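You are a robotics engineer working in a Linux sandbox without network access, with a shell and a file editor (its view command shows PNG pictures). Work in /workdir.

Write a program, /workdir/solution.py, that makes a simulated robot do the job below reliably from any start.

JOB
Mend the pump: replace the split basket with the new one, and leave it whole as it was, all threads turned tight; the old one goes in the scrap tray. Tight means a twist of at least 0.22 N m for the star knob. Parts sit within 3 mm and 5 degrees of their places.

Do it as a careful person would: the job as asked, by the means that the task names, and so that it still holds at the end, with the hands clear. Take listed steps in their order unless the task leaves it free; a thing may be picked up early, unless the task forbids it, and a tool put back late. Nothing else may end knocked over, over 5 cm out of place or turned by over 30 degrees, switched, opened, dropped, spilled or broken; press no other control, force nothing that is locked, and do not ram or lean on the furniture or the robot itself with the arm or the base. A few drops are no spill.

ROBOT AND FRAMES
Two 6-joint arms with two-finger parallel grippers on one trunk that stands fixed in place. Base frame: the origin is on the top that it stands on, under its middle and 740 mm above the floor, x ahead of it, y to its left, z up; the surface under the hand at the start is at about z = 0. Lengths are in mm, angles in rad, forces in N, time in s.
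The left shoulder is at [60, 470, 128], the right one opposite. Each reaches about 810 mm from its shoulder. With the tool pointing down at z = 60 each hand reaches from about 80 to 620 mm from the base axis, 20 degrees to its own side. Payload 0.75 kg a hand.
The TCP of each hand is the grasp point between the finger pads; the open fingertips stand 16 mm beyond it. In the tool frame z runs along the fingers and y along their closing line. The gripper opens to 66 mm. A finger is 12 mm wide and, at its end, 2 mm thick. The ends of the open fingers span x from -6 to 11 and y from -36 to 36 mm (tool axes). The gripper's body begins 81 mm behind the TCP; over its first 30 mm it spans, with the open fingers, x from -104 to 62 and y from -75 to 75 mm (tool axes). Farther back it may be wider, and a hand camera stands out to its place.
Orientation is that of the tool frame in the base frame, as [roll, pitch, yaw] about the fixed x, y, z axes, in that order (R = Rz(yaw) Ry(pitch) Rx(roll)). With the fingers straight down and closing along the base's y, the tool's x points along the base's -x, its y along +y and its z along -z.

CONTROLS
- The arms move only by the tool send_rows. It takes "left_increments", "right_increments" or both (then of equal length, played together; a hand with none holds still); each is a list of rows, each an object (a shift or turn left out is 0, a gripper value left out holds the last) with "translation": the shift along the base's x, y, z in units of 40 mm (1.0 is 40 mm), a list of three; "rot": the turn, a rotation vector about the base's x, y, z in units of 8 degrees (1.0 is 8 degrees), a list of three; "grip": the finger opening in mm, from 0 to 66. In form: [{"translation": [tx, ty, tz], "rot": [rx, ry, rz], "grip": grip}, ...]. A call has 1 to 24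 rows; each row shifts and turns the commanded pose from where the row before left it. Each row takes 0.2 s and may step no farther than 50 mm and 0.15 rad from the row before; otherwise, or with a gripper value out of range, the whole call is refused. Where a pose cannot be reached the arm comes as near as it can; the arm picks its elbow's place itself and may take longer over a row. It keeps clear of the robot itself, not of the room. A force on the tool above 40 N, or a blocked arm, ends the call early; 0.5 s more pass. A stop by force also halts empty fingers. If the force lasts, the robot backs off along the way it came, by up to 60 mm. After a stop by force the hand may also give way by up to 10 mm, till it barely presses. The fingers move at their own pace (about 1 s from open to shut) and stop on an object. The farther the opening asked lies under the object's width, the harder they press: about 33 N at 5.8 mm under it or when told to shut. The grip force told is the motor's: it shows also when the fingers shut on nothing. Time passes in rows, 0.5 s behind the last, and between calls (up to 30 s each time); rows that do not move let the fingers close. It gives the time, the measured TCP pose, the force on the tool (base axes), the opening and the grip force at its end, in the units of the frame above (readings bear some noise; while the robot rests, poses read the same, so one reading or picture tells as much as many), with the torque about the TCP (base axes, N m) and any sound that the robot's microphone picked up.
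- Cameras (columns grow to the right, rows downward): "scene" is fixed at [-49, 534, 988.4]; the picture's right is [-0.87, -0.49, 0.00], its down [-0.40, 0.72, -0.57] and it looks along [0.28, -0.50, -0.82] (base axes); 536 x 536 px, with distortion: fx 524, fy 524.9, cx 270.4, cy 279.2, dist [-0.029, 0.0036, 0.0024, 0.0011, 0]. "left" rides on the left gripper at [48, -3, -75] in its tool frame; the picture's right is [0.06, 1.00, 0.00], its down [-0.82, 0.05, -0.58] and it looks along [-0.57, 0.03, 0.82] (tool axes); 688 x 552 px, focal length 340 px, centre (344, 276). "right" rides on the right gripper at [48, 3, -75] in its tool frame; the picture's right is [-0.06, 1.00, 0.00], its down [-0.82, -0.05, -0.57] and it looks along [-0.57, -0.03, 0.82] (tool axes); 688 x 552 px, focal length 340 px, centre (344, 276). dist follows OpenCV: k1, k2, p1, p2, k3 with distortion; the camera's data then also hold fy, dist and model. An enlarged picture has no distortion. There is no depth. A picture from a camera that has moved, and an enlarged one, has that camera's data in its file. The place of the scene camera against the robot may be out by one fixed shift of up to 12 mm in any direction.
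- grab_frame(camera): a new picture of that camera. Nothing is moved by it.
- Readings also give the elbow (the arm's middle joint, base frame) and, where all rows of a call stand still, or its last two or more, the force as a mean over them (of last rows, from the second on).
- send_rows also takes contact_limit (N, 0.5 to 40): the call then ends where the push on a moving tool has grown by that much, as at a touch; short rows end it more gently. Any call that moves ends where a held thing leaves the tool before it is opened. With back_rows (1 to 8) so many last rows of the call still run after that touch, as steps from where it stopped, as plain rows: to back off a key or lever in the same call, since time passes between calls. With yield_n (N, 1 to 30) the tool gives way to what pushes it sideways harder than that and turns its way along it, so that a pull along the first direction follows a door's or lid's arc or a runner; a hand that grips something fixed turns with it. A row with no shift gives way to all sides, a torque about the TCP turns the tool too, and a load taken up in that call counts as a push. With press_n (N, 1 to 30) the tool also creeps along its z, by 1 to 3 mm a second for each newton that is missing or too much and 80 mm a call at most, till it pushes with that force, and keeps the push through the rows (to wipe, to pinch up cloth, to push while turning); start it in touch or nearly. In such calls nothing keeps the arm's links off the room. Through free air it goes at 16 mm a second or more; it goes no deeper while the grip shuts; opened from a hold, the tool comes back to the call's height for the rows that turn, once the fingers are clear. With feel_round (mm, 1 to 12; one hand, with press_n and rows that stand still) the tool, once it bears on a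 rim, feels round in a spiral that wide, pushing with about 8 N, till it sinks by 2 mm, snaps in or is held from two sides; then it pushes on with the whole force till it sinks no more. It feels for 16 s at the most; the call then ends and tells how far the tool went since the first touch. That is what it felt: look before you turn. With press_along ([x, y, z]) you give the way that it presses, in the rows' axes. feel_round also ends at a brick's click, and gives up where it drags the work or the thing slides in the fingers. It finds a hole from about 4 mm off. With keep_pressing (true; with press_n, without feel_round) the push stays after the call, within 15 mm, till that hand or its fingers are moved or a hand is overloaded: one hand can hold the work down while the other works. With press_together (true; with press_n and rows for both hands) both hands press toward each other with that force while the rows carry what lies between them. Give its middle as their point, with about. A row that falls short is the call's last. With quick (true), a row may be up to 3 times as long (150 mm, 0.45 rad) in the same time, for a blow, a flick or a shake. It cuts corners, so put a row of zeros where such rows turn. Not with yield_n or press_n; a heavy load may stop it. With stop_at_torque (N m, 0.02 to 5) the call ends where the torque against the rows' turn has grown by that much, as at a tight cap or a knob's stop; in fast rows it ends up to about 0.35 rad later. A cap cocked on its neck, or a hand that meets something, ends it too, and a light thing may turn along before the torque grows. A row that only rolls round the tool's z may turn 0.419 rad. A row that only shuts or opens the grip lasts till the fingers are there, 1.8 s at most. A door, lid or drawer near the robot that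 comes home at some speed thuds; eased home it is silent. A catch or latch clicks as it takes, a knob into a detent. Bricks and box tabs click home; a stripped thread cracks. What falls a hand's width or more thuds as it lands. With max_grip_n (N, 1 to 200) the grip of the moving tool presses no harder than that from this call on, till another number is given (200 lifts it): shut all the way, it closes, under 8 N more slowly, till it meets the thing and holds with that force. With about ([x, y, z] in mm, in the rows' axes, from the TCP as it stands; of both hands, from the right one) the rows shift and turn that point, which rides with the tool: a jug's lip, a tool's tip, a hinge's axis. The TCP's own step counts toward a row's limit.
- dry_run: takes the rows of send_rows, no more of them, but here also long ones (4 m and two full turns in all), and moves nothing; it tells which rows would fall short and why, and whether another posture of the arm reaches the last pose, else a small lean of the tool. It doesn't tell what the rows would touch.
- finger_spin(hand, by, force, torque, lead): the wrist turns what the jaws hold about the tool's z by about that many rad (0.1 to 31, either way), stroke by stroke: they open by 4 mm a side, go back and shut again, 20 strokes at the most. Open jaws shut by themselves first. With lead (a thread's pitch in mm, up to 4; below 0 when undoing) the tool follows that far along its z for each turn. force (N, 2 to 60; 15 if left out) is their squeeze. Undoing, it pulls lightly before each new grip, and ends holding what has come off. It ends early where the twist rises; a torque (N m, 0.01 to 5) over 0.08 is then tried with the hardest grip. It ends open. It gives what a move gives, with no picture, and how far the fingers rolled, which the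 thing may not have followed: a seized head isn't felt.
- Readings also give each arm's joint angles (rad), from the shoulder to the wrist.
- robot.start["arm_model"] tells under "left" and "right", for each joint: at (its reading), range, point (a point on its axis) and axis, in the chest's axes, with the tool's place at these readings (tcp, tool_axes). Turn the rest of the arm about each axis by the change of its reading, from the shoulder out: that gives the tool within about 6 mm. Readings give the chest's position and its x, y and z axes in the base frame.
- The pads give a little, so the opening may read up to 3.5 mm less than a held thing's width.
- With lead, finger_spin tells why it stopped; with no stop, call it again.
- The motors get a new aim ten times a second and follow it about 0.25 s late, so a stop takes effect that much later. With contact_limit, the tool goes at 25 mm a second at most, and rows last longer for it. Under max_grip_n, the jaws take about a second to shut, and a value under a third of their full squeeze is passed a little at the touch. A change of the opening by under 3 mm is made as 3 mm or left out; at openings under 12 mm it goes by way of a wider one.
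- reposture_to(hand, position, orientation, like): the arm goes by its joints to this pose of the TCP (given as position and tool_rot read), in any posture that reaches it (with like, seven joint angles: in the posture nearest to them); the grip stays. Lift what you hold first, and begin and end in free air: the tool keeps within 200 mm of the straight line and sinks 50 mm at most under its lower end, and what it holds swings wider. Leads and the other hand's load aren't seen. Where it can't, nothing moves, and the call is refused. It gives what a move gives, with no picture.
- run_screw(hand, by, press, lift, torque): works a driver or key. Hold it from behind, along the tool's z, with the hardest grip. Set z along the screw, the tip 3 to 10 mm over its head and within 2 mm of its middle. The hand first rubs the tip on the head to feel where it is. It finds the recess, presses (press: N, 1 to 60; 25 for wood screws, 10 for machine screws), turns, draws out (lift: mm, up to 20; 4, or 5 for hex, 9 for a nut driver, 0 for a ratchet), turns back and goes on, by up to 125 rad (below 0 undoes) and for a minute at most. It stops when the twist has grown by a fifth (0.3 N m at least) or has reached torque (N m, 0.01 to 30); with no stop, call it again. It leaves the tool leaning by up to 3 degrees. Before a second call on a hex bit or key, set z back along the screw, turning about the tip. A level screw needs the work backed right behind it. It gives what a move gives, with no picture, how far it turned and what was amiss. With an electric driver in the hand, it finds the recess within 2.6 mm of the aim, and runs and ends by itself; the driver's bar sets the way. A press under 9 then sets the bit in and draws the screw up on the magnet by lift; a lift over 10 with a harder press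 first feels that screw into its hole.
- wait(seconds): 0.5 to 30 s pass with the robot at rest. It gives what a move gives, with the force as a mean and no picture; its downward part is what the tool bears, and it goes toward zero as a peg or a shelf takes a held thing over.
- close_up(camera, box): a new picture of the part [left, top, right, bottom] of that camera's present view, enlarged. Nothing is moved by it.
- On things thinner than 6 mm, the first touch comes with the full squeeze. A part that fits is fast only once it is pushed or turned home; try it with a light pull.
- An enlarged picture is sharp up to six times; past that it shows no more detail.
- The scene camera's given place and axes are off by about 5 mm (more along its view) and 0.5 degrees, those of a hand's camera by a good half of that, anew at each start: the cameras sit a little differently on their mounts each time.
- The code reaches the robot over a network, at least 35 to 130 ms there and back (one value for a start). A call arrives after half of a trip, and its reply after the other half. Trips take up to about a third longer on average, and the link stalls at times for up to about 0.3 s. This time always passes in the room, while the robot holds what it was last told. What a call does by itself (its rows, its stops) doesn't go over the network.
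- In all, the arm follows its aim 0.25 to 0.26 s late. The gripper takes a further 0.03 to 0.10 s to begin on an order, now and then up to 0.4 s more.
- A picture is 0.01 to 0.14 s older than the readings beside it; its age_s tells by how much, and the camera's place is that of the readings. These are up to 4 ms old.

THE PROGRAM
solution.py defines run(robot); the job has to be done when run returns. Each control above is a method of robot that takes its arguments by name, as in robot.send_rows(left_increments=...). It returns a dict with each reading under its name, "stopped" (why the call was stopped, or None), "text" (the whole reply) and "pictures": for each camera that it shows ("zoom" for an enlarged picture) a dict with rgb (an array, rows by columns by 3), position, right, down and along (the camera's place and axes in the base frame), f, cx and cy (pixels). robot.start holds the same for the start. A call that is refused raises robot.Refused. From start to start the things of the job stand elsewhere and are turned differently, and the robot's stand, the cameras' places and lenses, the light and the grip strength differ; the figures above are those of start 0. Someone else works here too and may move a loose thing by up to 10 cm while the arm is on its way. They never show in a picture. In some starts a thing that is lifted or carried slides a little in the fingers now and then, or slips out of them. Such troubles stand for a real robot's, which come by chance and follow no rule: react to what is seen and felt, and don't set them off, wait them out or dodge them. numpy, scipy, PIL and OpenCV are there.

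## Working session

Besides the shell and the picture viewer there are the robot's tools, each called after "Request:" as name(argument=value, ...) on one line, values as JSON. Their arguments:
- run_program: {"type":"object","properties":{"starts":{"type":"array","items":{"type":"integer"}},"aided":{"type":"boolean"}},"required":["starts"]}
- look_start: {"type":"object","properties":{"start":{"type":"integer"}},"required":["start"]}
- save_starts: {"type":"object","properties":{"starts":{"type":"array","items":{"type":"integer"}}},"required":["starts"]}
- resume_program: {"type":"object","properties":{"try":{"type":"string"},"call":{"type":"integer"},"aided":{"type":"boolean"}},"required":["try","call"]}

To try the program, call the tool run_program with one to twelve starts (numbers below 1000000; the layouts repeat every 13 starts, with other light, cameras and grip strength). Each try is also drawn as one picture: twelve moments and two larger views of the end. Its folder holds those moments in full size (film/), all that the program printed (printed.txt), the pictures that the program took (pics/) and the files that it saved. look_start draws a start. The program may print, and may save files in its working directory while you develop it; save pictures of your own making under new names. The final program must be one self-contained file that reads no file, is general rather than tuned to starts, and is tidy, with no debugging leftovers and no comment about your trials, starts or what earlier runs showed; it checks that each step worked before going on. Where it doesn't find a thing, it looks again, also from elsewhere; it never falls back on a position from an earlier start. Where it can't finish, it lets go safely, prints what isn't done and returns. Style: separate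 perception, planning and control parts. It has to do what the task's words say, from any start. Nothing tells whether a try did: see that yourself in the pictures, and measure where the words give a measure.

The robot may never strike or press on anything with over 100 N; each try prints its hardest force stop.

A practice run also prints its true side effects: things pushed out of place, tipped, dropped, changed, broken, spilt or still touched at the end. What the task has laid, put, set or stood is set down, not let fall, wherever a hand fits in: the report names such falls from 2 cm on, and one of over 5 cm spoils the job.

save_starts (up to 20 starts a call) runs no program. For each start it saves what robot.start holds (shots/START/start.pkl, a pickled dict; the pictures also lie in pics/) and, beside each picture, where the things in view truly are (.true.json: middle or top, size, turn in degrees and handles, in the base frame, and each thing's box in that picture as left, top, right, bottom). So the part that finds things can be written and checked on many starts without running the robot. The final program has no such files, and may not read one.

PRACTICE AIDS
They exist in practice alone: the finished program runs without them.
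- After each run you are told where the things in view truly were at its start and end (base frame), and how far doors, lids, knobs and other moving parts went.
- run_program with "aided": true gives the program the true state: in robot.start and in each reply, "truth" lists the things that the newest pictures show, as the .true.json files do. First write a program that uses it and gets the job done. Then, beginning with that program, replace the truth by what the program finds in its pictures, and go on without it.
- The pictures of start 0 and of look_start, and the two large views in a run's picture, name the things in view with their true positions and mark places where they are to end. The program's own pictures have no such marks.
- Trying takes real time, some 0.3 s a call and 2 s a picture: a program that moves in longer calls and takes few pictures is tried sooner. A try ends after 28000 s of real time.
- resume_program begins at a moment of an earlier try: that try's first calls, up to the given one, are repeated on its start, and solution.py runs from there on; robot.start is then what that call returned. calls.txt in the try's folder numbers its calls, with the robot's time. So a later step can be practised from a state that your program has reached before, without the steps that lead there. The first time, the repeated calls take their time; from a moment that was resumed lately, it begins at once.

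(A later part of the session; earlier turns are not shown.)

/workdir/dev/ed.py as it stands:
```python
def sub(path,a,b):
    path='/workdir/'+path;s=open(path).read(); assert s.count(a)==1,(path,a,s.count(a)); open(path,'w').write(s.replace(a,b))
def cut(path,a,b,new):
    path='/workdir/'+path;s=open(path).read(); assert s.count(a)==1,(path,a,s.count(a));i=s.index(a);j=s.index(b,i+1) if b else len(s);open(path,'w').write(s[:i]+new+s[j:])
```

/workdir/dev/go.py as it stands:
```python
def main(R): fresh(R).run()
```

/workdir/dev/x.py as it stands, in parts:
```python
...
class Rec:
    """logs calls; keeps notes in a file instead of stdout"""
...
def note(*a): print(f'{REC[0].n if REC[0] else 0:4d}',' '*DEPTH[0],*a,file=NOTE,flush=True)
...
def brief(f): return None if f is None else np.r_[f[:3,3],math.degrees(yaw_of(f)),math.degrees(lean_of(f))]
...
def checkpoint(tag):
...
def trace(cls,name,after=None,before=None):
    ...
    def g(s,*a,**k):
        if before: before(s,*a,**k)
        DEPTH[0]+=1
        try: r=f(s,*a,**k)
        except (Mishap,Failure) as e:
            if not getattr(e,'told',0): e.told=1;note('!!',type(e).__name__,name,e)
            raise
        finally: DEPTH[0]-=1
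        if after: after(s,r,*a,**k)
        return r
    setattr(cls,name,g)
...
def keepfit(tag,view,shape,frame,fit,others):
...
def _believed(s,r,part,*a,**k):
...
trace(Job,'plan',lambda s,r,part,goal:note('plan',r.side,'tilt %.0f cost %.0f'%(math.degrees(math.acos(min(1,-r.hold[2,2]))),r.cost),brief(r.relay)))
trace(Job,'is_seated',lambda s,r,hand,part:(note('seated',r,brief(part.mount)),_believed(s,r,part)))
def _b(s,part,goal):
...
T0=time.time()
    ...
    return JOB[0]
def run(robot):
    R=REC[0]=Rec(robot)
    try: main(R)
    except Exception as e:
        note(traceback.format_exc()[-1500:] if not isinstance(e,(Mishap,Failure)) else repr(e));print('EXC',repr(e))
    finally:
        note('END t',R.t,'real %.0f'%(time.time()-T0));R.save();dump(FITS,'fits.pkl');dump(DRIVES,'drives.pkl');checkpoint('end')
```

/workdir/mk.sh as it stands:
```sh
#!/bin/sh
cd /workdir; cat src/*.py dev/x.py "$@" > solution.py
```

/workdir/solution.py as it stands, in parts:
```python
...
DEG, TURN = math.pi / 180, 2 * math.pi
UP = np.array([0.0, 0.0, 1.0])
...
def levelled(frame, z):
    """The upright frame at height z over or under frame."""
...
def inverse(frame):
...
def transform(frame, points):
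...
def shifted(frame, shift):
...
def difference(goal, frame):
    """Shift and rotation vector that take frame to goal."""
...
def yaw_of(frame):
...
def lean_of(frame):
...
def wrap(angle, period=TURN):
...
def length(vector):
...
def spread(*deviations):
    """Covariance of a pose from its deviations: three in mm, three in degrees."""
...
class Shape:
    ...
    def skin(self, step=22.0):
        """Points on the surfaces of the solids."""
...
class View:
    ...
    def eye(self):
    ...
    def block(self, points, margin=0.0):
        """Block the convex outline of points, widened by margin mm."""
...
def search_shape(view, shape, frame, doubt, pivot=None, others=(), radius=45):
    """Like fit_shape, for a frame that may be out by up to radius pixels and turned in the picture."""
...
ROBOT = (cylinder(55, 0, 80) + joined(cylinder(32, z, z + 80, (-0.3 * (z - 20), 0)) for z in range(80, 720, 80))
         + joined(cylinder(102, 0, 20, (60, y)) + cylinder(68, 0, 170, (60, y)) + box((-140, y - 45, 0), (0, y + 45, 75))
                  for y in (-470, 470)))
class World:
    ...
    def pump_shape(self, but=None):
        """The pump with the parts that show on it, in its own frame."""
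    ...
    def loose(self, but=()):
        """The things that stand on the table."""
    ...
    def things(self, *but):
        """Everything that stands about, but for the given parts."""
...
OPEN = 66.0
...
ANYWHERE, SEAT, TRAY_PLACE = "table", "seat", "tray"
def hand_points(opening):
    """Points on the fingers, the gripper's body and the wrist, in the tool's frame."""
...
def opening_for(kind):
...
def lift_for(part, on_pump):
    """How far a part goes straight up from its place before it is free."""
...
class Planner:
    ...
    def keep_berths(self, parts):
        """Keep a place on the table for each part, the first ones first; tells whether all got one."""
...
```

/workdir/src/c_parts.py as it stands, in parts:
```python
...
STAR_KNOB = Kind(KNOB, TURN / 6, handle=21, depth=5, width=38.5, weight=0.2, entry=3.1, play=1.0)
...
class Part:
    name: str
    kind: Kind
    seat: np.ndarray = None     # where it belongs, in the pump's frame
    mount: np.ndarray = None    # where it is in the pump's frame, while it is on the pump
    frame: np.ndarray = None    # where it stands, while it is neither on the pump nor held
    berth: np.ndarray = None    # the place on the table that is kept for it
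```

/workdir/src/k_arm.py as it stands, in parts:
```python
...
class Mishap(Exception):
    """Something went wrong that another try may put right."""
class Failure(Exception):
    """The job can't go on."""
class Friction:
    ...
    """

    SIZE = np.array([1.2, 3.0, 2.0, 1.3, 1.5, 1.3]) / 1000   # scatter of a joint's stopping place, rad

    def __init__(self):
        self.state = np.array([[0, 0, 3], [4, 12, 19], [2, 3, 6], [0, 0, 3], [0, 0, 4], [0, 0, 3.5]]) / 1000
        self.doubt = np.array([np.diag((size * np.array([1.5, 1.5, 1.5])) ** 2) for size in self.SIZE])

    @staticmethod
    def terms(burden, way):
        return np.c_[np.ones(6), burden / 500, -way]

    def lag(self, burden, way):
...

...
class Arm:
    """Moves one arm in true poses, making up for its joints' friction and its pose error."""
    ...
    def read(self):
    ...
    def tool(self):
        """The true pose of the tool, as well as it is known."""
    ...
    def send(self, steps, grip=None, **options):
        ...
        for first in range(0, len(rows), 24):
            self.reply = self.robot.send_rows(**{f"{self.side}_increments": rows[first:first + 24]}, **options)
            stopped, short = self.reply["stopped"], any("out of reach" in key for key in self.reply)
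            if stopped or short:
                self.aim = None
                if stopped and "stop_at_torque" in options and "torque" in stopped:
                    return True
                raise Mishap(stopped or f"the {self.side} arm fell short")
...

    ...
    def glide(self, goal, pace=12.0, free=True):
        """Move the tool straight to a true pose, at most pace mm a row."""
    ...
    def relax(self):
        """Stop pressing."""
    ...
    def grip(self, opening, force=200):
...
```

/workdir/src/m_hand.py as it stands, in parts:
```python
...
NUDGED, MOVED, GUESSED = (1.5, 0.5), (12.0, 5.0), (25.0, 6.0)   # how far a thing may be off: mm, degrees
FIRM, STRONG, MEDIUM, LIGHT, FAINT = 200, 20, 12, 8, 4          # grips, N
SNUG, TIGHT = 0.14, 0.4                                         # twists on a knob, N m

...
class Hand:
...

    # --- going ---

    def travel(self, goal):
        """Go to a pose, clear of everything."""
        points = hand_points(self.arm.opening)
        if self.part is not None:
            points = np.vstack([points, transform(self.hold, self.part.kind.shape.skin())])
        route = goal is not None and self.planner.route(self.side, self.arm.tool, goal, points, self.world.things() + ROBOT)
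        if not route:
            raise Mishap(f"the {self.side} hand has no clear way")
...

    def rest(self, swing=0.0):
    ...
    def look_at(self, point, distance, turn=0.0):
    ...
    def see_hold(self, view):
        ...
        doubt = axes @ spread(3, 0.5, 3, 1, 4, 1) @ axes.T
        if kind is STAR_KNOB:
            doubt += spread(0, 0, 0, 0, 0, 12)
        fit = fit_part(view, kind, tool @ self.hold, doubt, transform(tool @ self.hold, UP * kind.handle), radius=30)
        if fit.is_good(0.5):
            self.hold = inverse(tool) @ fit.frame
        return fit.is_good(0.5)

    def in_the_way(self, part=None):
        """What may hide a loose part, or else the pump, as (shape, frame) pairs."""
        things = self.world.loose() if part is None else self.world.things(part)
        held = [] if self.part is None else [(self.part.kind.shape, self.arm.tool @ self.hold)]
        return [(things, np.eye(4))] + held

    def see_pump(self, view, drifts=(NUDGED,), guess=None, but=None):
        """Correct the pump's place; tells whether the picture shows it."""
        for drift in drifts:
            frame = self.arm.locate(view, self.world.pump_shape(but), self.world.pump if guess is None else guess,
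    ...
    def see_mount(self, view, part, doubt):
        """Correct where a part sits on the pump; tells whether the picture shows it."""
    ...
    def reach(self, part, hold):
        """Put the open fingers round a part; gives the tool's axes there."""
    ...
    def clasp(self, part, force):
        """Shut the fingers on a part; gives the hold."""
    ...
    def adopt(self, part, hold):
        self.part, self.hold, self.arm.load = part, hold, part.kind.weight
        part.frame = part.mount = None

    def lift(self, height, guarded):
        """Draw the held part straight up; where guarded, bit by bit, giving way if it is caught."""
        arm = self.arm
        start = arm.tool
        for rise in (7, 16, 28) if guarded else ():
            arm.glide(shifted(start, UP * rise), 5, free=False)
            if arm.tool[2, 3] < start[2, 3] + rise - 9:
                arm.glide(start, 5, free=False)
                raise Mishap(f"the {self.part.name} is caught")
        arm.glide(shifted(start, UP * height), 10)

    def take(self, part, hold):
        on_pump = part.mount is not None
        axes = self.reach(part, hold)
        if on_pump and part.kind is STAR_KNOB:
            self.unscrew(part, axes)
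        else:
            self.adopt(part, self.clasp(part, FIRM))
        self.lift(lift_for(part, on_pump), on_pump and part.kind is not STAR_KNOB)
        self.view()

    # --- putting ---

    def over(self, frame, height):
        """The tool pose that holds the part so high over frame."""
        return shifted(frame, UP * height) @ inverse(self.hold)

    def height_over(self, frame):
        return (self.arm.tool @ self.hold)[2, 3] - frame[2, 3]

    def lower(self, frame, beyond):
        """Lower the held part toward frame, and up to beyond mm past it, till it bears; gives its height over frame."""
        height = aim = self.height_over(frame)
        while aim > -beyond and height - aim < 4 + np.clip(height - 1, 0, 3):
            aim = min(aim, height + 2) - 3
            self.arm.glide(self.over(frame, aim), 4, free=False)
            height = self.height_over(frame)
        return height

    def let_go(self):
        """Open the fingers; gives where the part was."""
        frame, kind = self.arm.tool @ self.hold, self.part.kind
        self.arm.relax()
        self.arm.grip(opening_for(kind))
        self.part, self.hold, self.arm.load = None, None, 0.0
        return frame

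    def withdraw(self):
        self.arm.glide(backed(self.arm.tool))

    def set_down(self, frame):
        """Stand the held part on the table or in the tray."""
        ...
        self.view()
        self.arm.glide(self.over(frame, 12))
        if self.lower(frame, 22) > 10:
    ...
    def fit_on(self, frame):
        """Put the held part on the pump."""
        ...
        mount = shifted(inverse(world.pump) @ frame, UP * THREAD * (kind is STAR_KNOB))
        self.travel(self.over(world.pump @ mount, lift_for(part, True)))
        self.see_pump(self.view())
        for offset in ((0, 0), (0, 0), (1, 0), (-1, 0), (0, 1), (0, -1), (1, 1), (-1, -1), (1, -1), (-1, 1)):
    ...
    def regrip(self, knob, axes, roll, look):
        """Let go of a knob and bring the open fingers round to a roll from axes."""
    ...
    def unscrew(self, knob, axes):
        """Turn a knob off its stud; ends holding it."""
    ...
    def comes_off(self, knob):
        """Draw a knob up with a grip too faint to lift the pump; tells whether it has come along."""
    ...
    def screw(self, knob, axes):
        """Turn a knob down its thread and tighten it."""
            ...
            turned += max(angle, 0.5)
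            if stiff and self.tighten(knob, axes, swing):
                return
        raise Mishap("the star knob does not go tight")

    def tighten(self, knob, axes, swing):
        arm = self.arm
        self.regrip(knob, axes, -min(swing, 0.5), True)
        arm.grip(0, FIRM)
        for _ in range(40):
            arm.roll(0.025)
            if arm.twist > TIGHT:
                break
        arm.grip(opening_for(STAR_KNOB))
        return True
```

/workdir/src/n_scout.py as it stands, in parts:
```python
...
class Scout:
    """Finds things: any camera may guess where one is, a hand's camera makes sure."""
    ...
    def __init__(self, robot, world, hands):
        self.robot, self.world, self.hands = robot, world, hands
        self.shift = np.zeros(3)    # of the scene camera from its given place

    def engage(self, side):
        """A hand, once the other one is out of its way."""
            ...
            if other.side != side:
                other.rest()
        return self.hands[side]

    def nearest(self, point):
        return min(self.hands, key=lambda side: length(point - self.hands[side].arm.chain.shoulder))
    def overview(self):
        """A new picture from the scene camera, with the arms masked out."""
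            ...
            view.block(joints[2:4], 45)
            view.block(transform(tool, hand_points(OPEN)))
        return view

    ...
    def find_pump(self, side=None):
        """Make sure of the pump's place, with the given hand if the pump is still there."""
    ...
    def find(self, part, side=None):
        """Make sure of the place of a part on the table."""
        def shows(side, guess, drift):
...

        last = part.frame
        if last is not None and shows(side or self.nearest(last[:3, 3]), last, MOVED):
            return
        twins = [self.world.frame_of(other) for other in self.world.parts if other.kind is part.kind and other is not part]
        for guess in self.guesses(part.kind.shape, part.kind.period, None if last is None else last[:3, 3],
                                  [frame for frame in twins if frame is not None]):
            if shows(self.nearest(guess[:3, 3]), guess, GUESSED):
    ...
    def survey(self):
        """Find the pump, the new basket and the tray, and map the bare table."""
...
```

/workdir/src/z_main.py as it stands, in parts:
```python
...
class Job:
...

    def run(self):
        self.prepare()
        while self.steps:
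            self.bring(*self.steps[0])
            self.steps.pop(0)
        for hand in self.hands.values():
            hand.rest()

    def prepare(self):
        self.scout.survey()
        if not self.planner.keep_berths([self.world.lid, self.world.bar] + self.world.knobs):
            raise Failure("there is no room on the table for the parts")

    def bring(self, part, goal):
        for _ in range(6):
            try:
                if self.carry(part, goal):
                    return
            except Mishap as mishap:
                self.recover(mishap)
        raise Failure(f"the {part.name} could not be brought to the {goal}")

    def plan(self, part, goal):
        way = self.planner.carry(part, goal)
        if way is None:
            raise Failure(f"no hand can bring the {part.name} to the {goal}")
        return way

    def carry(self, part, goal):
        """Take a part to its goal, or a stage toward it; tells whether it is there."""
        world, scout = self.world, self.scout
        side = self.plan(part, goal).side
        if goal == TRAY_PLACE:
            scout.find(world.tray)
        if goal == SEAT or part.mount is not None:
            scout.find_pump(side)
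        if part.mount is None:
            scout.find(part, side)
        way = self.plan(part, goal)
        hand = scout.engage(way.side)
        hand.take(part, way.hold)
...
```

```bash
cd /workdir && python - <<'E'
import sys; sys.path.insert(0,'dev')
from ed import *
sub('src/c_parts.py','''    berth: np.ndarray = None    # the place on the table that is kept for it
''','''    berth: np.ndarray = None    # the place on the table that is kept for it
    trail: np.ndarray = None    # the point at which it was last known to be
    tight: bool = False         # whether it has been tightened, for a knob
''')
sub('src/k_arm.py','''            self.reply = self.robot.send_rows(**{f"{self.side}_increments": rows[first:first + 24]}, **options)
''','''            try:
                self.reply = self.robot.send_rows(**{f"{self.side}_increments": rows[first:first + 24]}, **options)
            except self.robot.Refused as refusal:
                self.aim = None
                raise Mishap(str(refusal)) from refusal
''')
cut('src/m_hand.py','    def lift(self, height, guarded):','    # --- putting ---','''    def lift(self, height, guarded):
        """Draw the held part straight up; where guarded, bit by bit, letting go if it is caught."""
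        arm, name = self.arm, self.part.name
        start = arm.tool
        for rise in (7, 16, 28) if guarded else ():
            arm.glide(shifted(start, UP * rise), 5, free=False)
            if arm.tool[2, 3] < start[2, 3] + rise - 9:
                arm.glide(start, 5, free=False)
                self.let_go()
                raise Mishap(f"the {name} is caught")
        arm.glide(shifted(start, UP * height), 10)

    def take(self, part, hold):
        on_pump = part.mount is not None
        axes = self.reach(part, hold)
        if on_pump and part.kind is STAR_KNOB:
            self.unscrew(part, axes)
        else:
            self.adopt(part, self.clasp(part, FIRM))
        self.lift(lift_for(part, on_pump), on_pump and part.kind is not STAR_KNOB)
        self.view()

    def come_clear(self):
        """Get away from the work after a mishap, with the part if it is still held."""
        arm, part = self.arm, self.part
        if part is not None and arm.grip(0, FIRM) < part.kind.width - 6:
            self.let_go()
        if self.part is None:
            arm.grip(max(arm.opening, opening_for(STAR_KNOB)) if arm.opening > 30 else arm.opening)
            if arm.tool[2, 3] < 300:
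                self.withdraw()
            return
        frame = arm.tool @ self.hold
        on_pump = length((frame - self.world.pump @ part.seat)[:2, 3]) < 40
        rise = (part.seat[2, 3] if on_pump else 0.0) + lift_for(part, on_pump) - frame[2, 3]
        if rise > 5:
            self.lift(rise, on_pump and rise > 28)
        self.view()

''')
cut('src/m_hand.py','    def let_go(self):','    def withdraw','''    def let_go(self):
        """Open the fingers; gives where the part was."""
        frame, part = self.arm.tool @ self.hold, self.part
        self.arm.relax()
        self.arm.grip(opening_for(part.kind))
        self.part, self.hold, self.arm.load, part.trail = None, None, 0.0, frame[:3, 3]
        return frame

''')
cut('src/m_hand.py','    def set_down(self, frame):','        self.arm.glide(self.over(frame, 12))','''    def hover(self, frame, on_pump):
        """Carry the held part to over its place."""
        self.travel(self.over(frame, lift_for(self.part, on_pump) + (0 if on_pump else frame[2, 3])))

    def set_down(self, frame):
        """Stand the held part on the table or in the tray."""
        part = self.part
        self.view()
''')
sub('src/m_hand.py','''        self.travel(self.over(world.pump @ mount, lift_for(part, True)))
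''','')
sub('src/m_hand.py','''        part.frame = part.mount = None
''','''        part.frame, part.mount, part.tight = None, None, False
''')
cut('src/m_hand.py','    def tighten(self, knob, axes, swing):',None,'''    def tighten(self, knob, axes, swing):
        """Turn a knob slowly till it takes the twist that is due; gives up if it still runs freely."""
        arm, span = self.arm, min(swing, 0.6)
        while not knob.tight:
            self.regrip(knob, axes, -span, True)
            arm.grip(0, FIRM)
            twists = []
            while len(twists) * 0.04 < 1.3 * span and not knob.tight:
                arm.roll(0.04)
                twists.append(arm.twist)
                if len(twists) > 5 and max(twists[-3:]) < SNUG:
                    return False
                knob.tight = len(twists) > 1 and min(twists[-2:]) > TIGHT
        arm.grip(opening_for(STAR_KNOB))
        return True
''')
sub('src/m_hand.py','''        while not knob.tight:
            self.regrip(knob, axes, -span, True)''','''        for _ in range(4):
            self.regrip(knob, axes, -span, True)''')
sub('src/m_hand.py','''            while len(twists) * 0.04 < 1.3 * span and not knob.tight:
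                arm.roll(0.04)
                twists.append(arm.twist)
                if len(twists) > 5 and max(twists[-3:]) < SNUG:
                    return False
                knob.tight = len(twists) > 1 and min(twists[-2:]) > TIGHT
        arm.grip(opening_for(STAR_KNOB))
        return True
''','''            for _ in range(round(1.3 * span / 0.04)):
                arm.roll(0.04)
                twists.append(arm.twist)
                if len(twists) > 1 and min(twists[-2:]) > TIGHT:
                    arm.grip(opening_for(STAR_KNOB))
                    knob.tight = True
                    return
                if len(twists) > 5 and max(twists[-3:]) < SNUG:
                    return
''')
sub('src/m_hand.py','''            if stiff and self.tighten(knob, axes, swing):
                return
''','''            if stiff:
                self.tighten(knob, axes, swing)
            if knob.tight:
                return
''')
sub('src/m_hand.py','''        if kind is STAR_KNOB:
            self.screw(part, axes)
        else:
            self.let_go()
            part.mount = mount
        self.withdraw()
''','''        if kind is STAR_KNOB:
            self.screw(part, axes)
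        else:
            self.let_go()
            part.mount = mount
        self.withdraw()

    def resume_screwing(self, knob, hold):
        """Go on with a knob that is on its stud; if it isn't on the thread, it is left in the hand."""
        axes = self.reach(knob, hold)
        if self.comes_off(knob):
            self.lift(lift_for(knob, True), False)
        else:
            self.screw(knob, axes)
            self.withdraw()
''')

sub('src/n_scout.py','''        self.shift = np.zeros(3)    # of the scene camera from its given place
''','''        self.shift = np.zeros(3)    # of the scene camera from its given place
        self.hand = None            # the one at work
''')
sub('src/n_scout.py','''                other.rest()
        return self.hands[side]
''','''                other.rest()
        self.hand = self.hands[side]
        return self.hand
''')
sub('src/n_scout.py','''            view.block(transform(tool, hand_points(OPEN)))
''','''            view.block(transform(tool, hand.points()))
''')
sub('src/m_hand.py','''        points = hand_points(self.arm.opening)
        if self.part is not None:
            points = np.vstack([points, transform(self.hold, self.part.kind.shape.skin())])
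        route = goal is not None and self.planner.route(self.side, self.arm.tool, goal, points, self.world.things() + ROBOT)
''','''        route = goal is not None and self.planner.route(self.side, self.arm.tool, goal, self.points(), self.world.things() + ROBOT)
''')
sub('src/m_hand.py','''    # --- going ---
''','''    # --- going ---

    def points(self):
        """Points on the hand and its load, in the tool's frame."""
        load = [] if self.part is None else [transform(self.hold, self.part.kind.shape.skin())]
        return np.vstack([hand_points(self.arm.opening)] + load)
''')
sub('src/n_scout.py','''        last = part.frame
        if last is not None and shows(side or self.nearest(last[:3, 3]), last, MOVED):
            return
''','''        if part.frame is not None:
            part.trail = part.frame[:3, 3]
            if shows(side or self.nearest(part.trail), part.frame, MOVED):
                return
''')
sub('src/n_scout.py','''part.kind.period, None if last is None else last[:3, 3],
                                  [frame for frame in twins if frame is not None]):''','''part.kind.period, part.trail, [frame for frame in twins if frame is not None]):''')
sub('src/n_scout.py','''    @staticmethod
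    def calibrate(hand):''','''    def sees_on_pump(self, part, mount):
        """Look for a part near a place on the pump; tells whether it is there."""
        world, hand = self.world, self.hand
        part.mount = None
        view = hand.look_at(transform(world.pump @ mount, UP * part.kind.handle), 200)
        hand.see_pump(view, (NUDGED, MOVED))
        part.mount = mount
        if not hand.see_mount(view, part, spread(3, 3, 4, 3, 3, 4)):
            part.mount = None
        return part.mount is not None

    def track(self, part):
        """Find out where a part is after a mishap."""
        world, mount = self.world, part.seat if part.mount is None else part.mount
        seat = (world.pump @ mount)[:3, 3]
        if part.frame is None and (part.mount is not None or length((part.trail - seat)[:2]) < 80):
            part.mount, part.trail = None, seat
            self.find_pump(self.hand.side)
            if self.sees_on_pump(part, mount):
                return
        self.find(part)

    def review(self):
        pass

    @staticmethod
    def calibrate(hand):''')
cut('src/z_main.py','    def run(self):',None,'''    def run(self):
        self.prepare()
        while self.steps:
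            self.bring(*self.steps[0])
            self.steps.pop(0)

    def prepare(self):
        self.scout.survey()
        if not self.planner.keep_berths([self.world.lid, self.world.bar] + self.world.knobs):
            raise Failure("there is no room on the table for the parts")

    def bring(self, part, goal):
        """Carry a part, and put right what goes wrong, till it is seen at its goal."""
        trouble = None
        for _ in range(10):
            try:
                if trouble is not None:
                    self.empty_hand()
                    self.scout.track(part)
                    trouble = None
                else:
                    self.carry(part, goal)
                if self.has_arrived(part, goal):
                    return
            except Mishap as mishap:
                trouble = mishap
        raise Failure(str(trouble or f"the {part.name} does not come to rest at its place"))

    def plan(self, part, goal):
        way = self.planner.carry(part, goal)
        if way is None:
            raise Failure(f"no hand can bring the {part.name} to the {goal}")
        return way

    def carry(self, part, goal):
        """Take a part to its goal, or a stage toward it."""
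        scout = self.scout
        side = self.plan(part, goal).side
        if goal == TRAY_PLACE:
            scout.find(self.world.tray)
        if goal == SEAT or part.mount is not None:
            scout.find_pump(side)
        if part.mount is None:
            scout.find(part, side)
        way = self.plan(part, goal)
        hand = scout.engage(way.side)
        if goal == SEAT and part.kind is STAR_KNOB and part.mount is not None and not part.tight:
            hand.resume_screwing(part, way.hold)
        else:
            hand.take(part, way.hold)
        if hand.part is not None:
            self.put(hand, goal if way.relay is None else ANYWHERE, way.relay)

    def put(self, hand, goal, place=None):
        if place is None:
            places = self.planner.places(hand.side, hand.part, hand.hold, goal)
            if not places:
                raise Mishap(f"the {hand.part.name} sits badly in the fingers")
            place = places[0][1]
        hand.hover(place, goal == SEAT)
        self.scout.review()
        if goal == SEAT:
            hand.fit_on(place)
        else:
            hand.set_down(place)

    def empty_hand(self):
        hand = self.scout.hand
        hand.come_clear()
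        if hand.part is not None:
            self.put(hand, ANYWHERE)

    def has_arrived(self, part, goal):
        if goal == SEAT:
            return part.mount is not None and (part.tight or part.kind is not STAR_KNOB) and self.is_seated(part)
        return part.frame is not None and (goal == ANYWHERE or self.is_in_tray(part))

    def is_in_tray(self, part):
        self.scout.find(self.world.tray, self.scout.hand.side)
        return np.abs(transform(inverse(self.world.tray.frame), part.frame[:3, 3])[:2]).max() < 40

    def is_seated(self, part):
        """Look at how a part sits on the pump."""
        if not self.scout.sees_on_pump(part, part.mount):
            raise Mishap(f"the {part.name} is not on the pump")
        miss = difference(part.mount, part.seat)
        turn = wrap(yaw_of(part.mount) - yaw_of(part.seat), part.kind.period) if part.kind.flat else 0.0
        if length(miss[:2]) > 4.5 or abs(miss[2]) > 2.8 or max(lean_of(part.mount), abs(turn)) > 4 * DEG:
            return False
        part.mount, part.berth = levelled(part.mount, part.seat[2, 3]), None
        return True

    def leave(self):
        """Set down what is still held and take the hands away."""
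        for _ in range(3 if self.steps and self.scout.hand is not None else 0):
            with suppress(Mishap):
                self.empty_hand()
                break
        for hand in self.hands.values():
            with suppress(Mishap):
                hand.rest()


def run(robot):
    job = Job(robot)
    try:
        job.run()
    except (Failure, Mishap) as trouble:
        print(f"Stopped: {trouble}.")
        print("Not done: " + "; ".join(f"{part.name} to the {goal}" for part, goal in job.steps) + ".")
    job.leave()
''')
sub('dev/x.py',"trace(Job,'is_seated',lambda s,r,hand,part:(note('seated',r,brief(part.mount)),_believed(s,r,part)))","""trace(Job,'is_seated',lambda s,r,part:(note('seated',r,brief(part.mount)),_believed(s,r,part)))
trace(Job,'is_in_tray',lambda s,r,part:note('in tray',r))
trace(Job,'empty_hand',before=lambda s:(note('# EMPTY HAND'),checkpoint('mishap')))
trace(Scout,'track',_believed,lambda s,part:note('# TRACK',part.name))
trace(Scout,'sees_on_pump',lambda s,r,part,m:note('on pump',r))
def review(s):
    w=s.world;view=s.overview();out=[]
    for p in [None]+[p for p in w.parts if p.frame is not None]:
        shape,frame=(w.pump_shape(),w.pump) if p is None else (p.kind.shape,p.frame)
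        others=[(w.loose() if p is None else w.things(p),np.eye(4))]
        f=search_shape(view,shape,frame,spread(6,6,3,.3,.3,2),None,others,9);keepfit('review',view,shape,frame,f,others)
        out.append('%s %.2f/%d %s'%('pump' if p is None else p.name.split()[-1],f.support,f.count,difference(f.frame,frame)[:2].round()))
    note('review','; '.join(out),'pic',REC[0].pics)
Scout.review=review
_roll=Arm.roll
def roll(s,angle,*a,**k):
    r=_roll(s,angle,*a,**k)
    if abs(angle-.04)<1e-9: note('tw %.2f'%s.twist)
    return r
Arm.roll=roll
_run=run""")
sub('dev/x.py',"def run(robot):\n    R=REC[0]=Rec(robot)","""def whole(job):
    try: job.run()
    except (Failure,Mishap) as e: note('FAILED',repr(e));print('FAILED',e);checkpoint('failed')
    job.leave()
def run(robot):
    R=REC[0]=Rec(robot)""")
sub('dev/x.py',"finally:\n        note('END t'","finally:\n        print('real %.0f'%(time.time()-T0),'steps left',len(JOB[0].steps) if JOB[0] else None)\n        note('END t'")
E
echo 'def main(R): whole(fresh(R))' > dev/go.py; ./mk.sh dev/go.py; python -c "
import ast;ast.parse(open('solution.py').read())"; python -m pyflakes solution.py 2>&1 | head; sed -n '/def set_down/,/def resume_scr/p' src/m_hand.py
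```

```text
python3.13: No module named pyflakes
    def set_down(self, frame):
        """Stand the held part on the table or in the tray."""
        part = self.part
        self.view()
        self.arm.glide(self.over(frame, 12))
        if self.lower(frame, 22) > 10:
            raise Mishap(f"something is in the way of the {part.name}")
        part.frame = levelled(self.let_go(), frame[2, 3])
        self.withdraw()
        self.see_closely(part)

    def fit_on(self, frame):
        """Put the held part on the pump."""
        arm, world, part, kind = self.arm, self.world, self.part, self.part.kind
        mount = shifted(inverse(world.pump) @ frame, UP * THREAD * (kind is STAR_KNOB))
        self.see_pump(self.view())
        for offset in ((0, 0), (0, 0), (1, 0), (-1, 0), (0, 1), (0, -1), (1, 1), (-1, -1), (1, -1), (-1, 1)):
            arm.settle(self.over(world.pump @ mount, self.height_over(world.pump @ mount)), 3.0, tries=1)
            arm.glide(self.over(world.pump @ mount, kind.entry + 5), 8)
            self.see_pump(self.view())
            frame = world.pump @ shifted(mount, np.r_[offset, 0] * 1.5 * kind.play)
            arm.settle(self.over(frame, kind.entry + 3), 0.7 * kind.play, self.hold[:3, 3])
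            axes = arm.tool[:3, :3]
            if self.lower(frame, 8) < min(4.0, 0.6 * kind.entry) and (kind is not STAR_KNOB or self.takes_thread(mount)):
                break
        else:
            raise Mishap(f"the {part.name} does not go into its place")
        if kind is STAR_KNOB:
            self.screw(part, axes)
        else:
            self.let_go()
            part.mount = mount
        self.withdraw()

    def resume_screwing(self, knob, hold):
```

```bash
cd /workdir && python - <<'E'
import sys; sys.path.insert(0,'dev')
from ed import *
cut('src/m_hand.py','    def come_clear(self):','        frame = arm.tool @ self.hold\n        on_pump','''    def come_clear(self, part):
        """Get away from the work on a part after a mishap, with the part if it is still held."""
        arm = self.arm
        if self.part is not None and arm.grip(0, FIRM) < part.kind.width - 6:
            self.let_go()
        if self.part is None:
            arm.grip(opening_for(part.kind))
            if arm.tool[2, 3] < 300:
                self.withdraw()
            return
''')
sub('src/z_main.py','''                    self.empty_hand()
                    self.scout''','''                    self.empty_hand(part)
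                    self.scout''')
sub('src/z_main.py','''    def empty_hand(self):
        hand = self.scout.hand
        hand.come_clear()''','''    def empty_hand(self, part):
        hand = self.scout.hand
        hand.come_clear(part)''')
sub('src/z_main.py','''                self.empty_hand()
                break''','''                self.empty_hand(self.steps[0][0])
                break''')
sub('src/z_main.py','''        self.scout.find(self.world.tray, self.scout.hand.side)
        return np.abs(transform(inverse(self.world.tray.frame), part.frame[:3, 3])[:2]).max() < 40
''','''        tray = self.world.tray
        if length((part.frame - tray.frame)[:2, 3]) < 70:
            self.scout.find(tray, self.scout.hand.side)
        return np.abs(transform(inverse(tray.frame), part.frame[:3, 3])[:2]).max() < 40
''')
sub('src/m_hand.py','SNUG, TIGHT = 0.14, 0.4 ','SNUG, TIGHT = 0.14, 0.42')
sub('dev/x.py',"before=lambda s:(note('# EMPTY HAND')","before=lambda s,part:(note('# EMPTY HAND')")
E
./mk.sh dev/go.py
```

```text
(no output)
```

Request:
run_program(starts=[8,2,12], aided=true)

```text
start 8: the program ran to its end; ended at 634 s after 341 calls; force stops 0; side effects: none; picture: runs/020_start8/film.png
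truly, at the start (base frame, mm): pool pump middle [261.0, -70.0, 117.0], turned -90.0 degrees; new basket middle [76.0, -212.0, 64.0], turned 17.0 degrees; strainer lid middle [261.0, 3.0, 184.0], turned -90.0 degrees; clamp bar middle [261.0, 3.0, 216.0], turned 0.0 degrees; star knob middle [177.0, 3.0, 237.0], turned -90.0 degrees; star knob middle [345.0, 3.0, 237.0], turned -90.0 degrees; split basket middle [261.0, 3.0, 117.0], turned -90.0 degrees; scrap tray top [250.0, 235.0, 4.0], turned -90.0 degrees; leaflet middle [463.0, 339.0, 133.0], turned -87.0 degrees; garden sliding door middle [417.0, 813.0, 394.0], slid to 1250.0 (shut 0.0, open 1250.0); scrap tray middle [250.0, 235.0, 18.0], turned -90.0 degrees
truly, at the end (base frame, mm): pool pump middle [261.0, -70.0, 117.0], turned -90.0 degrees; new basket middle [76.0, -212.0, 64.0], turned 17.0 degrees; strainer lid middle [262.0, 3.0, 184.0], turned -90.0 degrees; clamp bar middle [262.0, 3.0, 216.0], turned 0.0 degrees; star knob middle [178.0, 3.0, 237.0], turned -90.0 degrees; star knob middle [435.0, -108.0, 16.0], turned -56.0 degrees; split basket middle [261.0, 3.0, 117.0], turned -90.0 degrees; scrap tray top [250.0, 235.0, 4.0], turned -90.0 degrees; leaflet middle [463.0, 339.0, 133.0], turned -87.0 degrees; scrap tray middle [250.0, 235.0, 18.0], turned -90.0 degrees
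truly, parts that move: garden sliding door slides from 0 (shut) to 1250 (open) mm: 1250 at the start, 1250 to 1250 on the way, 1250 at the end
FAILED the star knob is nowhere to be seen
real 681 steps left 10

start 2: the program ran to its end; ended at 96 s after 48 calls; force stops 0; side effects: none; picture: runs/020_start2/film.png
truly, at the start (base frame, mm): pool pump middle [328.0, -125.0, 117.0], turned -146.0 degrees; new basket middle [264.0, -365.0, 64.0], turned 88.0 degrees; strainer lid middle [388.0, -84.0, 184.0], turned -146.0 degrees; clamp bar middle [388.0, -84.0, 216.0], turned -56.0 degrees; star knob middle [341.0, -14.0, 237.0], turned -146.0 degrees; star knob middle [436.0, -153.0, 237.0], turned -146.0 degrees; split basket middle [388.0, -84.0, 117.0], turned -146.0 degrees; scrap tray top [400.0, 185.0, 4.0], turned -90.0 degrees; garden sliding door middle [567.0, 763.0, 394.0], slid to 1250.0 (shut 0.0, open 1250.0); leaflet middle [612.0, 310.0, 133.0], turned -91.0 degrees; scrap tray middle [400.0, 185.0, 18.0], turned -90.0 degrees
truly, at the end (base frame, mm): pool pump middle [328.0, -125.0, 117.0], turned -146.0 degrees; new basket middle [264.0, -365.0, 64.0], turned 88.0 degrees; strainer lid middle [388.0, -84.0, 184.0], turned -146.0 degrees; clamp bar middle [388.0, -84.0, 216.0], turned -56.0 degrees; star knob middle [341.0, -14.0, 237.0], turned -146.0 degrees; star knob middle [436.0, -153.0, 237.0], turned -146.0 degrees; split basket middle [388.0, -84.0, 117.0], turned -146.0 degrees; scrap tray top [400.0, 185.0, 4.0], turned -90.0 degrees; garden sliding door middle [567.0, 763.0, 394.0], slid to 1250.0 (shut 0.0, open 1250.0); leaflet middle [612.0, 310.0, 133.0], turned -91.0 degrees
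truly, parts that move: garden sliding door slides from 0 (shut) to 1250 (open) mm: 1250 at the start, 1250 to 1250 on the way, 1250 at the end
FAILED there is no room on the table for the parts
real 88 steps left 10

start 12: the program ran to its end; ended at 862 s after 467 calls; force stops 0; side effects: none; picture: runs/020_start12/film.png
truly, at the start (base frame, mm): pool pump middle [179.0, 60.0, 117.0], turned -83.0 degrees; new basket middle [376.0, -27.0, 64.0], turned 12.0 degrees; strainer lid middle [170.0, 132.0, 184.0], turned -83.0 degrees; clamp bar middle [170.0, 132.0, 216.0], turned 7.0 degrees; star knob middle [87.0, 122.0, 237.0], turned -83.0 degrees; star knob middle [253.0, 142.0, 237.0], turned -83.0 degrees; split basket middle [170.0, 132.0, 117.0], turned -83.0 degrees; scrap tray top [400.0, 285.0, 4.0], turned -90.0 degrees; scrap tray middle [400.0, 285.0, 18.0], turned -90.0 degrees
truly, at the end (base frame, mm): pool pump middle [180.0, 61.0, 117.0], turned -83.0 degrees; new basket middle [170.0, 132.0, 117.0], turned 97.0 degrees; strainer lid middle [171.0, 133.0, 184.0], turned -83.0 degrees; clamp bar middle [170.0, 133.0, 216.0], turned 7.0 degrees; star knob middle [352.0, 138.0, 15.0], turned -45.0 degrees; star knob middle [254.0, 144.0, 237.0], turned -129.0 degrees; split basket middle [400.0, 285.0, 68.0], turned -28.0 degrees; scrap tray top [400.0, 285.0, 4.0], turned -90.0 degrees; scrap tray middle [400.0, 285.0, 18.0], turned -90.0 degrees; leaflet middle [650.0, 365.0, 133.0], turned -85.0 degrees
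truly, parts that move: garden sliding door slides from 0 (shut) to 1250 (open) mm: 1250 at the start, 1250 to 1250 on the way, 1250 at the end
FAILED the star knob is nowhere to be seen
real 951 steps left 1
```

```bash
cd /workdir
grep -v "settled\|swept\|  ->" runs/020_start8/notes.txt | cut -c1-230 | sed -n '20,400p' | awk 'NR<40 || NR>75'
```

```text
  33    plan left tilt 20 cost 44 None
  33    # take left
  33     # reach left
  36        match left (1.5, 0.5) 0.82/227 [ 0.  -2.3  0.  -0.2  0.1  0.1] pic 16
  36       fit part 0.68/88 [ 0.2 -0.4 -0.4 -0.   0.   0.3] pic 16
  36      star knob believed [354.1   9.5 236.  -88.4   0. ] true [([177.0, 3.0, 237.0], -90.0, 0), ([345.0, 3.0, 237.0], -90.0, 0)]
  40     # unscrew left
  42      stroke -0.89 -> 0.86 False z223.0 p [353.8  11.3 248.3]  F [1.6, -2.2, -0.1] tw -0.22 w 38.1 19.0
  45      stroke -0.89 -> 0.87 False z223.2 p [353.7  11.3 248.8]  F [0.2, 1.2, -1.0] tw -0.21 w 39.1 18.9
  48      stroke -0.89 -> 0.87 False z223.3 p [353.4  11.6 250.1]  F [1.9, -2.1, -0.2] tw -0.16 w 38.2 16.4
  52      stroke -0.89 -> 0.88 False z223.5 p [354.2  11.2 247.5]  F [2.5, -3.6, 1.5] tw -0.10 w 39.4 4.5
  55      stroke -0.89 -> 0.88 False z223.7 p [354.1  11.3 248.2]  F [2.5, -2.6, -0.2] tw -0.09 w 38.2 6.6
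  58      stroke -0.89 -> 0.89 False z223.9 p [353.8  11.3 249.9]  F [1.0, -1.5, 1.8] tw -0.12 w 39.6 6.5
  61      stroke -0.89 -> 0.88 False z224.0 p [353.9  11.4 249.6]  F [1.8, -1.7, 1.0] tw -0.09 w 38.5 7.0
  64      stroke -0.89 -> 0.88 False z224.2 p [354.2  11.5 250.5]  F [-1.6, 3.0, -0.5] tw -0.10 w 39.8 6.6
  67      stroke -0.89 -> 0.87 False z224.4 p [354.3  11.8 252.2]  F [1.9, -3.1, 5.6] tw -0.11 w 38.9 8.2
  71      stroke -0.89 -> 0.88 False z224.6 p [354.   11.6 254. ]  F [-1.1, 2.4, -0.9] tw -0.06 w 40.0 6.5
  74      stroke -0.89 -> 0.88 False z224.7 p [353.8  11.4 250.9]  F [-1.0, 1.3, -0.6] tw -0.08 w 38.9 5.5
  76       fit part 0.60/85 [-0.3  0.4 -0.1 -0.  -0.  -2.9] pic 17
  76      star knob believed [353.9   9.8 238.2 100.9   0. ] true [([177.0, 3.0, 237.0], -90.0, 0), ([345.0, 3.0, 239.0], 39.0, 0)]
  78      stroke -0.89 -> 0.88 False z224.9 p [353.8  11.7 250.8]  F [1.4, -0.8, 1.7] tw -0.09 w 39.6 4.9
  81      stroke -0.89 -> 0.89 False z225.1 p [353.8  11.6 250.1]  F [1.7, -2.9, 3.5] tw -0.10 w 38.5 7.9
  84      stroke -0.89 -> 0.88 False z225.3 p [353.8  11.5 250.4]  F [2.3, -3.2, 1.6] tw -0.12 w 39.6 6.0
  87      stroke -0.89 -> 0.88 False z225.4 p [353.1  11.8 250.2]  F [1.1, -0.9, 2.2] tw -0.10 w 38.5 6.2
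  90      stroke -0.89 -> 0.87 False z225.6 p [353.4  11.4 250. ]  F [2.4, -4.8, 3.0] tw -0.07 w 39.4 8.8
  93      stroke -0.89 -> 0.88 False z225.8 p [353.5  11.6 250.1]  F [3.1, -4.9, 4.2] tw -0.11 w 38.2 7.4
  96      stroke -0.89 -> 0.87 False z226.0 p [353.   12.1 251.8]  F [1.3, -1.2, 3.0] tw -0.06 w 39.6 6.5
  99      stroke -0.89 -> 0.88 False z226.1 p [353.6  11.8 252.8]  F [0.5, -0.2, -0.3] tw -0.08 w 38.9 7.3
 102      stroke -0.89 -> 0.88 False z226.3 p [353.8  11.5 252.5]  F [-1.1, 2.3, -0.2] tw -0.07 w 39.8 5.9
 105      stroke -0.89 -> 0.88 False z226.5 p [353.5  11.8 252.5]  F [-1.0, 0.7, -0.4] tw -0.09 w 38.5 8.5
 108      stroke -0.89 -> 0.88 False z226.7 p [353.5  11.6 250.9]  F [2.3, -2.9, 7.2] tw -0.06 w 39.4 7.1
 110       fit part 0.53/85 [ 0.2 -0.3 -0.  -0.  -0.   2.7] pic 18
 110       !! Mishap centre_on the star knob is not where it was
 110   # EMPTY HAND
 112   # TRACK star knob
 112    # find pump
 114      match left (1.5, 0.5) 0.84/350 [-0.8  0.9 -0.  -0.   0.1 -0. ] pic 19
 114    pump [269.6   8.6   0.  -88.8   0. ] true [([261.0, 3.0, 184.0], -90.0, 0)] [([261.0, -70.0, 117.0], -90.0, 0)]
 116      match left (1.5, 0.5) 0.83/188 [-0.3 -0.7  0.3 -0.1  0.1  0.1] pic 20
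 186      stroke -0.86 -> 0.85 False z229.3 p [354.4  11.2 256.7]  F [1.6, 0.1, -0.4] tw -0.14 w 38.9 6.7
 189      stroke -0.86 -> 0.85 False z229.5 p [354.6  11.2 255.7]  F [3.3, -2.7, 2.7] tw -0.10 w 38.9 6.6
 192      stroke -0.86 -> 0.85 False z229.7 p [353.6  11.2 253.6]  F [-0.9, 2.0, 0.3] tw -0.10 w 38.7 7.4
 195      stroke -0.86 -> 0.85 False z229.8 p [353.9  11.3 255.3]  F [2.1, -2.1, 2.4] tw -0.09 w 38.5 7.2
 197       fit part 0.56/85 [ 0.1  0.5  0.1 -0.  -0.   4.8] pic 24
 197      star knob believed [354.3   9.8 243.3  40.9   0. ] true [([177.0, 3.0, 237.0], -90.0, 0), ([345.0, 3.0, 244.0], 159.0, 0)]
 199      stroke -0.86 -> 0.85 False z230.0 p [353.6  11.7 255.1]  F [0.7, 0.1, 0.8] tw -0.08 w 39.1 7.3
 202      stroke -0.86 -> 0.85 False z230.2 p [354.   11.3 255.2]  F [4.3, -3.7, 5.1] tw -0.07 w 39.0 5.7
 205      stroke -0.86 -> 0.86 False z230.4 p [354.2  12.7 257.7]  F [-2.5, 5.3, -0.4] tw -0.01 w 39.1 5.2
 208      stroke -0.86 -> 0.86 False z230.5 p [355.1  12.9 259.2]  F [0.3, 1.9, 1.1] tw -0.01 w 38.2 6.9
 212      stroke -0.86 -> 0.85 False z230.5 p [354.9  12.6 257.2]  F [3.6, -2.8, 5.6] tw -0.02 w 39.6 5.3
 215      stroke -0.86 -> 0.85 False z230.5 p [354.9  12.7 255.8]  F [2.3, -1.6, 4.4] tw -0.08 w 38.2 7.5
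 218      stroke -0.86 -> 0.85 False z230.5 p [355.9  12.  256.6]  F [-0.9, 4.5, 0.9] tw -0.05 w 39.3 5.5
 221      stroke -0.43 -> 0.42 False z230.5 p [354.9  11.9 257.4]  F [2.5, -1.4, 1.5] tw -0.05 w 39.3 5.6
 222       clasp p [354.8  11.9 257.3]  F [1.7, -3.4, 2.9] tw -0.07 w 39.3 5.6
 224        fit part 0.42/62 [  0.2  -0.6   1.6  -1.2  -0.8 -18.8] pic 25
 224       held star knob [355.4  10.  249.   46.7   0.2] true [([177.0, 3.0, 237.0], -90.0, 0), ([346.0, 2.0, 251.0], 143.0, 6)] hold [ 8.2  0.  25.7]
 227      comes_off False
 229           REPLY send_rows ['stopped in row 4 (left hand): the torque grew by the amount asked; the commanded pose is now the measured one']
 229      stroke -0.86 -> 0.13 True z230.5 p [353.2  10.5 256.3]  F [1.0, -0.3, 0.1] tw 0.10 w 39.4 6.8
 230       clasp p [353.2  10.5 256.3]  F [-3.2, 2.2, 0.4] tw 0.06 w 39.4 3.9
 233        fit part 0.73/62 [ 0.6 -0.8 -1.3 -2.1 -0.7 15. ] pic 26
 233       held star knob [354.5   9.3 243.6  69.3   1.4] true [([177.0, 3.0, 237.0], -90.0, 0), ([345.0, 3.0, 245.0], 129.0, 0)] hold [ 7.5 -1.8 26. ]
 236      comes_off False
 238      stroke -0.86 -> 0.85 False z230.5 p [356.8  11.7 257.5]  F [2.2, 1.2, 2.3] tw -0.05 w 39.1 7.6
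 240      stroke -0.86 -> 0.84 False z230.5 p [356.7  11.6 258.5]  F [1.5, 0.3, 3.0] tw -0.05 w 38.5 5.7
 243      stroke -0.86 -> 0.85 False z230.5 p [354.9  12.8 256.4]  F [-0.4, 3.4, -0.1] tw -0.07 w 39.4 5.5
 245       fit part 0.61/87 [-0.1  0.  -0.2 -0.  -0.  15.4] pic 27
 245      star knob believed [ 354.2    9.9  243.9 -144.5    0. ] true [([177.0, 3.0, 237.0], -90.0, 0), ([345.0, 3.0, 245.0], -86.0, 0)]
 247      stroke -0.86 -> 0.85 False z230.5 p [355.5  12.7 257.1]  F [-0.5, 2.4, -0.1] tw -0.02 w 39.1 4.8
 250      stroke -0.43 -> 0.42 False z230.5 p [355.1  11.7 256.6]  F [3.4, -3.0, 2.9] tw -0.08 w 39.0 7.5
 251       clasp p [355.1  11.8 256.5]  F [1.2, -0.4, 0.1] tw -0.04 w 39.1 4.2
 253        fit part 0.43/61 [ 0.1 -1.8  1.  -3.9 -1.2 -1.6] pic 28
 253       held star knob [355.9  10.7 252.1 -72.1   0.2] true [([177.0, 3.0, 237.0], -90.0, 0), ([347.0, 3.0, 254.0], -21.0, 6)] hold [ 8.3 -0.2 24.7]
 256      comes_off False
 259           REPLY send_rows ['stopped in row 4 (left hand): the torque grew by the amount asked; the commanded pose is now the measured one']
 259      stroke -0.86 -> 0.17 True z230.5 p [353.1  11.5 256.6]  F [-0.2, 1.8, 0.6] tw 0.16 w 38.5 7.8
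 260       clasp p [353.1  11.5 256.6]  F [-2.1, 2.5, 0.6] tw 0.06 w 38.9 3.8
 263        fit part 0.68/74 [ 1.3 -2.2 -4.5 -1.5 -0.6 37.3] pic 29
 263       held star knob [354.5   9.2 243.3 -25.    1. ] true [([178.0, 3.0, 237.0], -90.0, 0), ([345.0, 3.0, 245.0], -26.0, 0)] hold [ 6.2 -2.  30.2]
 266      comes_off False
 270           REPLY send_rows ['stopped in row 4 (left hand): the torque grew by the amount asked; the commanded pose is now the measured one']
 270      stroke -0.86 -> 0.58 True z230.5 p [354.4  10.5 256.6]  F [-2.3, 2.1, 1.0] tw 0.09 w 39.3 7.8
 271       clasp p [354.4  10.5 256.7]  F [1.4, -2.7, 2.6] tw 0.04 w 39.4 4.1
 274        fit part 0.75/64 [ 0.8 -1.4 -1.3 -1.6 -0.9 11.4] pic 30
 274       held star knob [355.3   8.8 245.5 -17.9   1.2] true [([178.0, 3.0, 237.0], -90.0, 0), ([346.0, 2.0, 247.0], -19.0, 0)] hold [ 7.9  0.6 26.4]
 277      comes_off False
 280      stroke -0.86 -> 0.86 False z230.5 p [355.3  12.6 255.1]  F [0.8, -0.6, 1.0] tw -0.03 w 39.1 4.6
 282      stroke -0.86 -> 0.85 False z230.5 p [355.2  13.2 254.9]  F [2.0, 1.3, 1.1] tw -0.02 w 38.2 7.5
 283          REPLY send_rows ['heard: thud']
 284       !! Mishap stroke the fingers missed the star knob
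 284   # EMPTY HAND
 286   # TRACK star knob
 286    # find pump
 288      match left (1.5, 0.5) 0.86/353 [ 0.1  0.3  0.  -0.   0.  -0.1] pic 31
 288    pump [269.9   8.7   0.  -88.8   0. ] true [([262.0, 3.0, 184.0], -90.0, 0)] [([261.0, -70.0, 117.0], -90.0, 0)]
 290      match left (1.5, 0.5) 0.92/183 [-0.5 -0.4  0.3 -0.   0.1  0. ] pic 32
 290     fit part 0.00/86 [0. 0. 0. 0. 0. 0.] pic 32
 290    on pump False
 290    # find star knob
 296      match right (25.0, 6.0) 0.00/0 [0. 0. 0. 0. 0. 0.] pic 35
 298      match right (25.0, 6.0) 0.00/0 [0. 0. 0. 0. 0. 0.] pic 36
 306      match right (25.0, 6.0) 0.47/90 [ 2.2 -4.5  0.3 -0.  -0.1  2.1] pic 39
 308      match right (25.0, 6.0) 0.49/90 [ 5.5 -1.   0.1 -0.  -0.1  2.3] pic 40
 311      match right (25.0, 6.0) 0.43/89 [  3.2 -15.6  -0.1  -0.   -0.   -0.7] pic 42
 313      match right (25.0, 6.0) 0.00/0 [0. 0. 0. 0. 0. 0.] pic 43
 319      match right (25.0, 6.0) 0.48/89 [  3.7 -15.2  -0.4  -0.   -0.   -0.4] pic 47
 321      match right (25.0, 6.0) 0.00/0 [0. 0. 0. 0. 0. 0.] pic 48
 330      match left (25.0, 6.0) 0.34/29 [ 7.   4.8 -0.   0.  -0.   0.1] pic 51
 332      match left (25.0, 6.0) 0.33/30 [ 8.6 16.  -0.   0.  -0.   0.2] pic 52
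 336      match right (25.0, 6.0) 0.49/89 [ 4.8 -8.6 -0.1  0.  -0.  -6.3] pic 54
 338      match right (25.0, 6.0) 0.00/0 [0. 0. 0. 0. 0. 0.] pic 55
 338     !! Failure find the star knob is nowhere to be seen
 338  FAILED Failure('the star knob is nowhere to be seen')
 338  # EMPTY HAND
 341  END t 633.9 real 681
```

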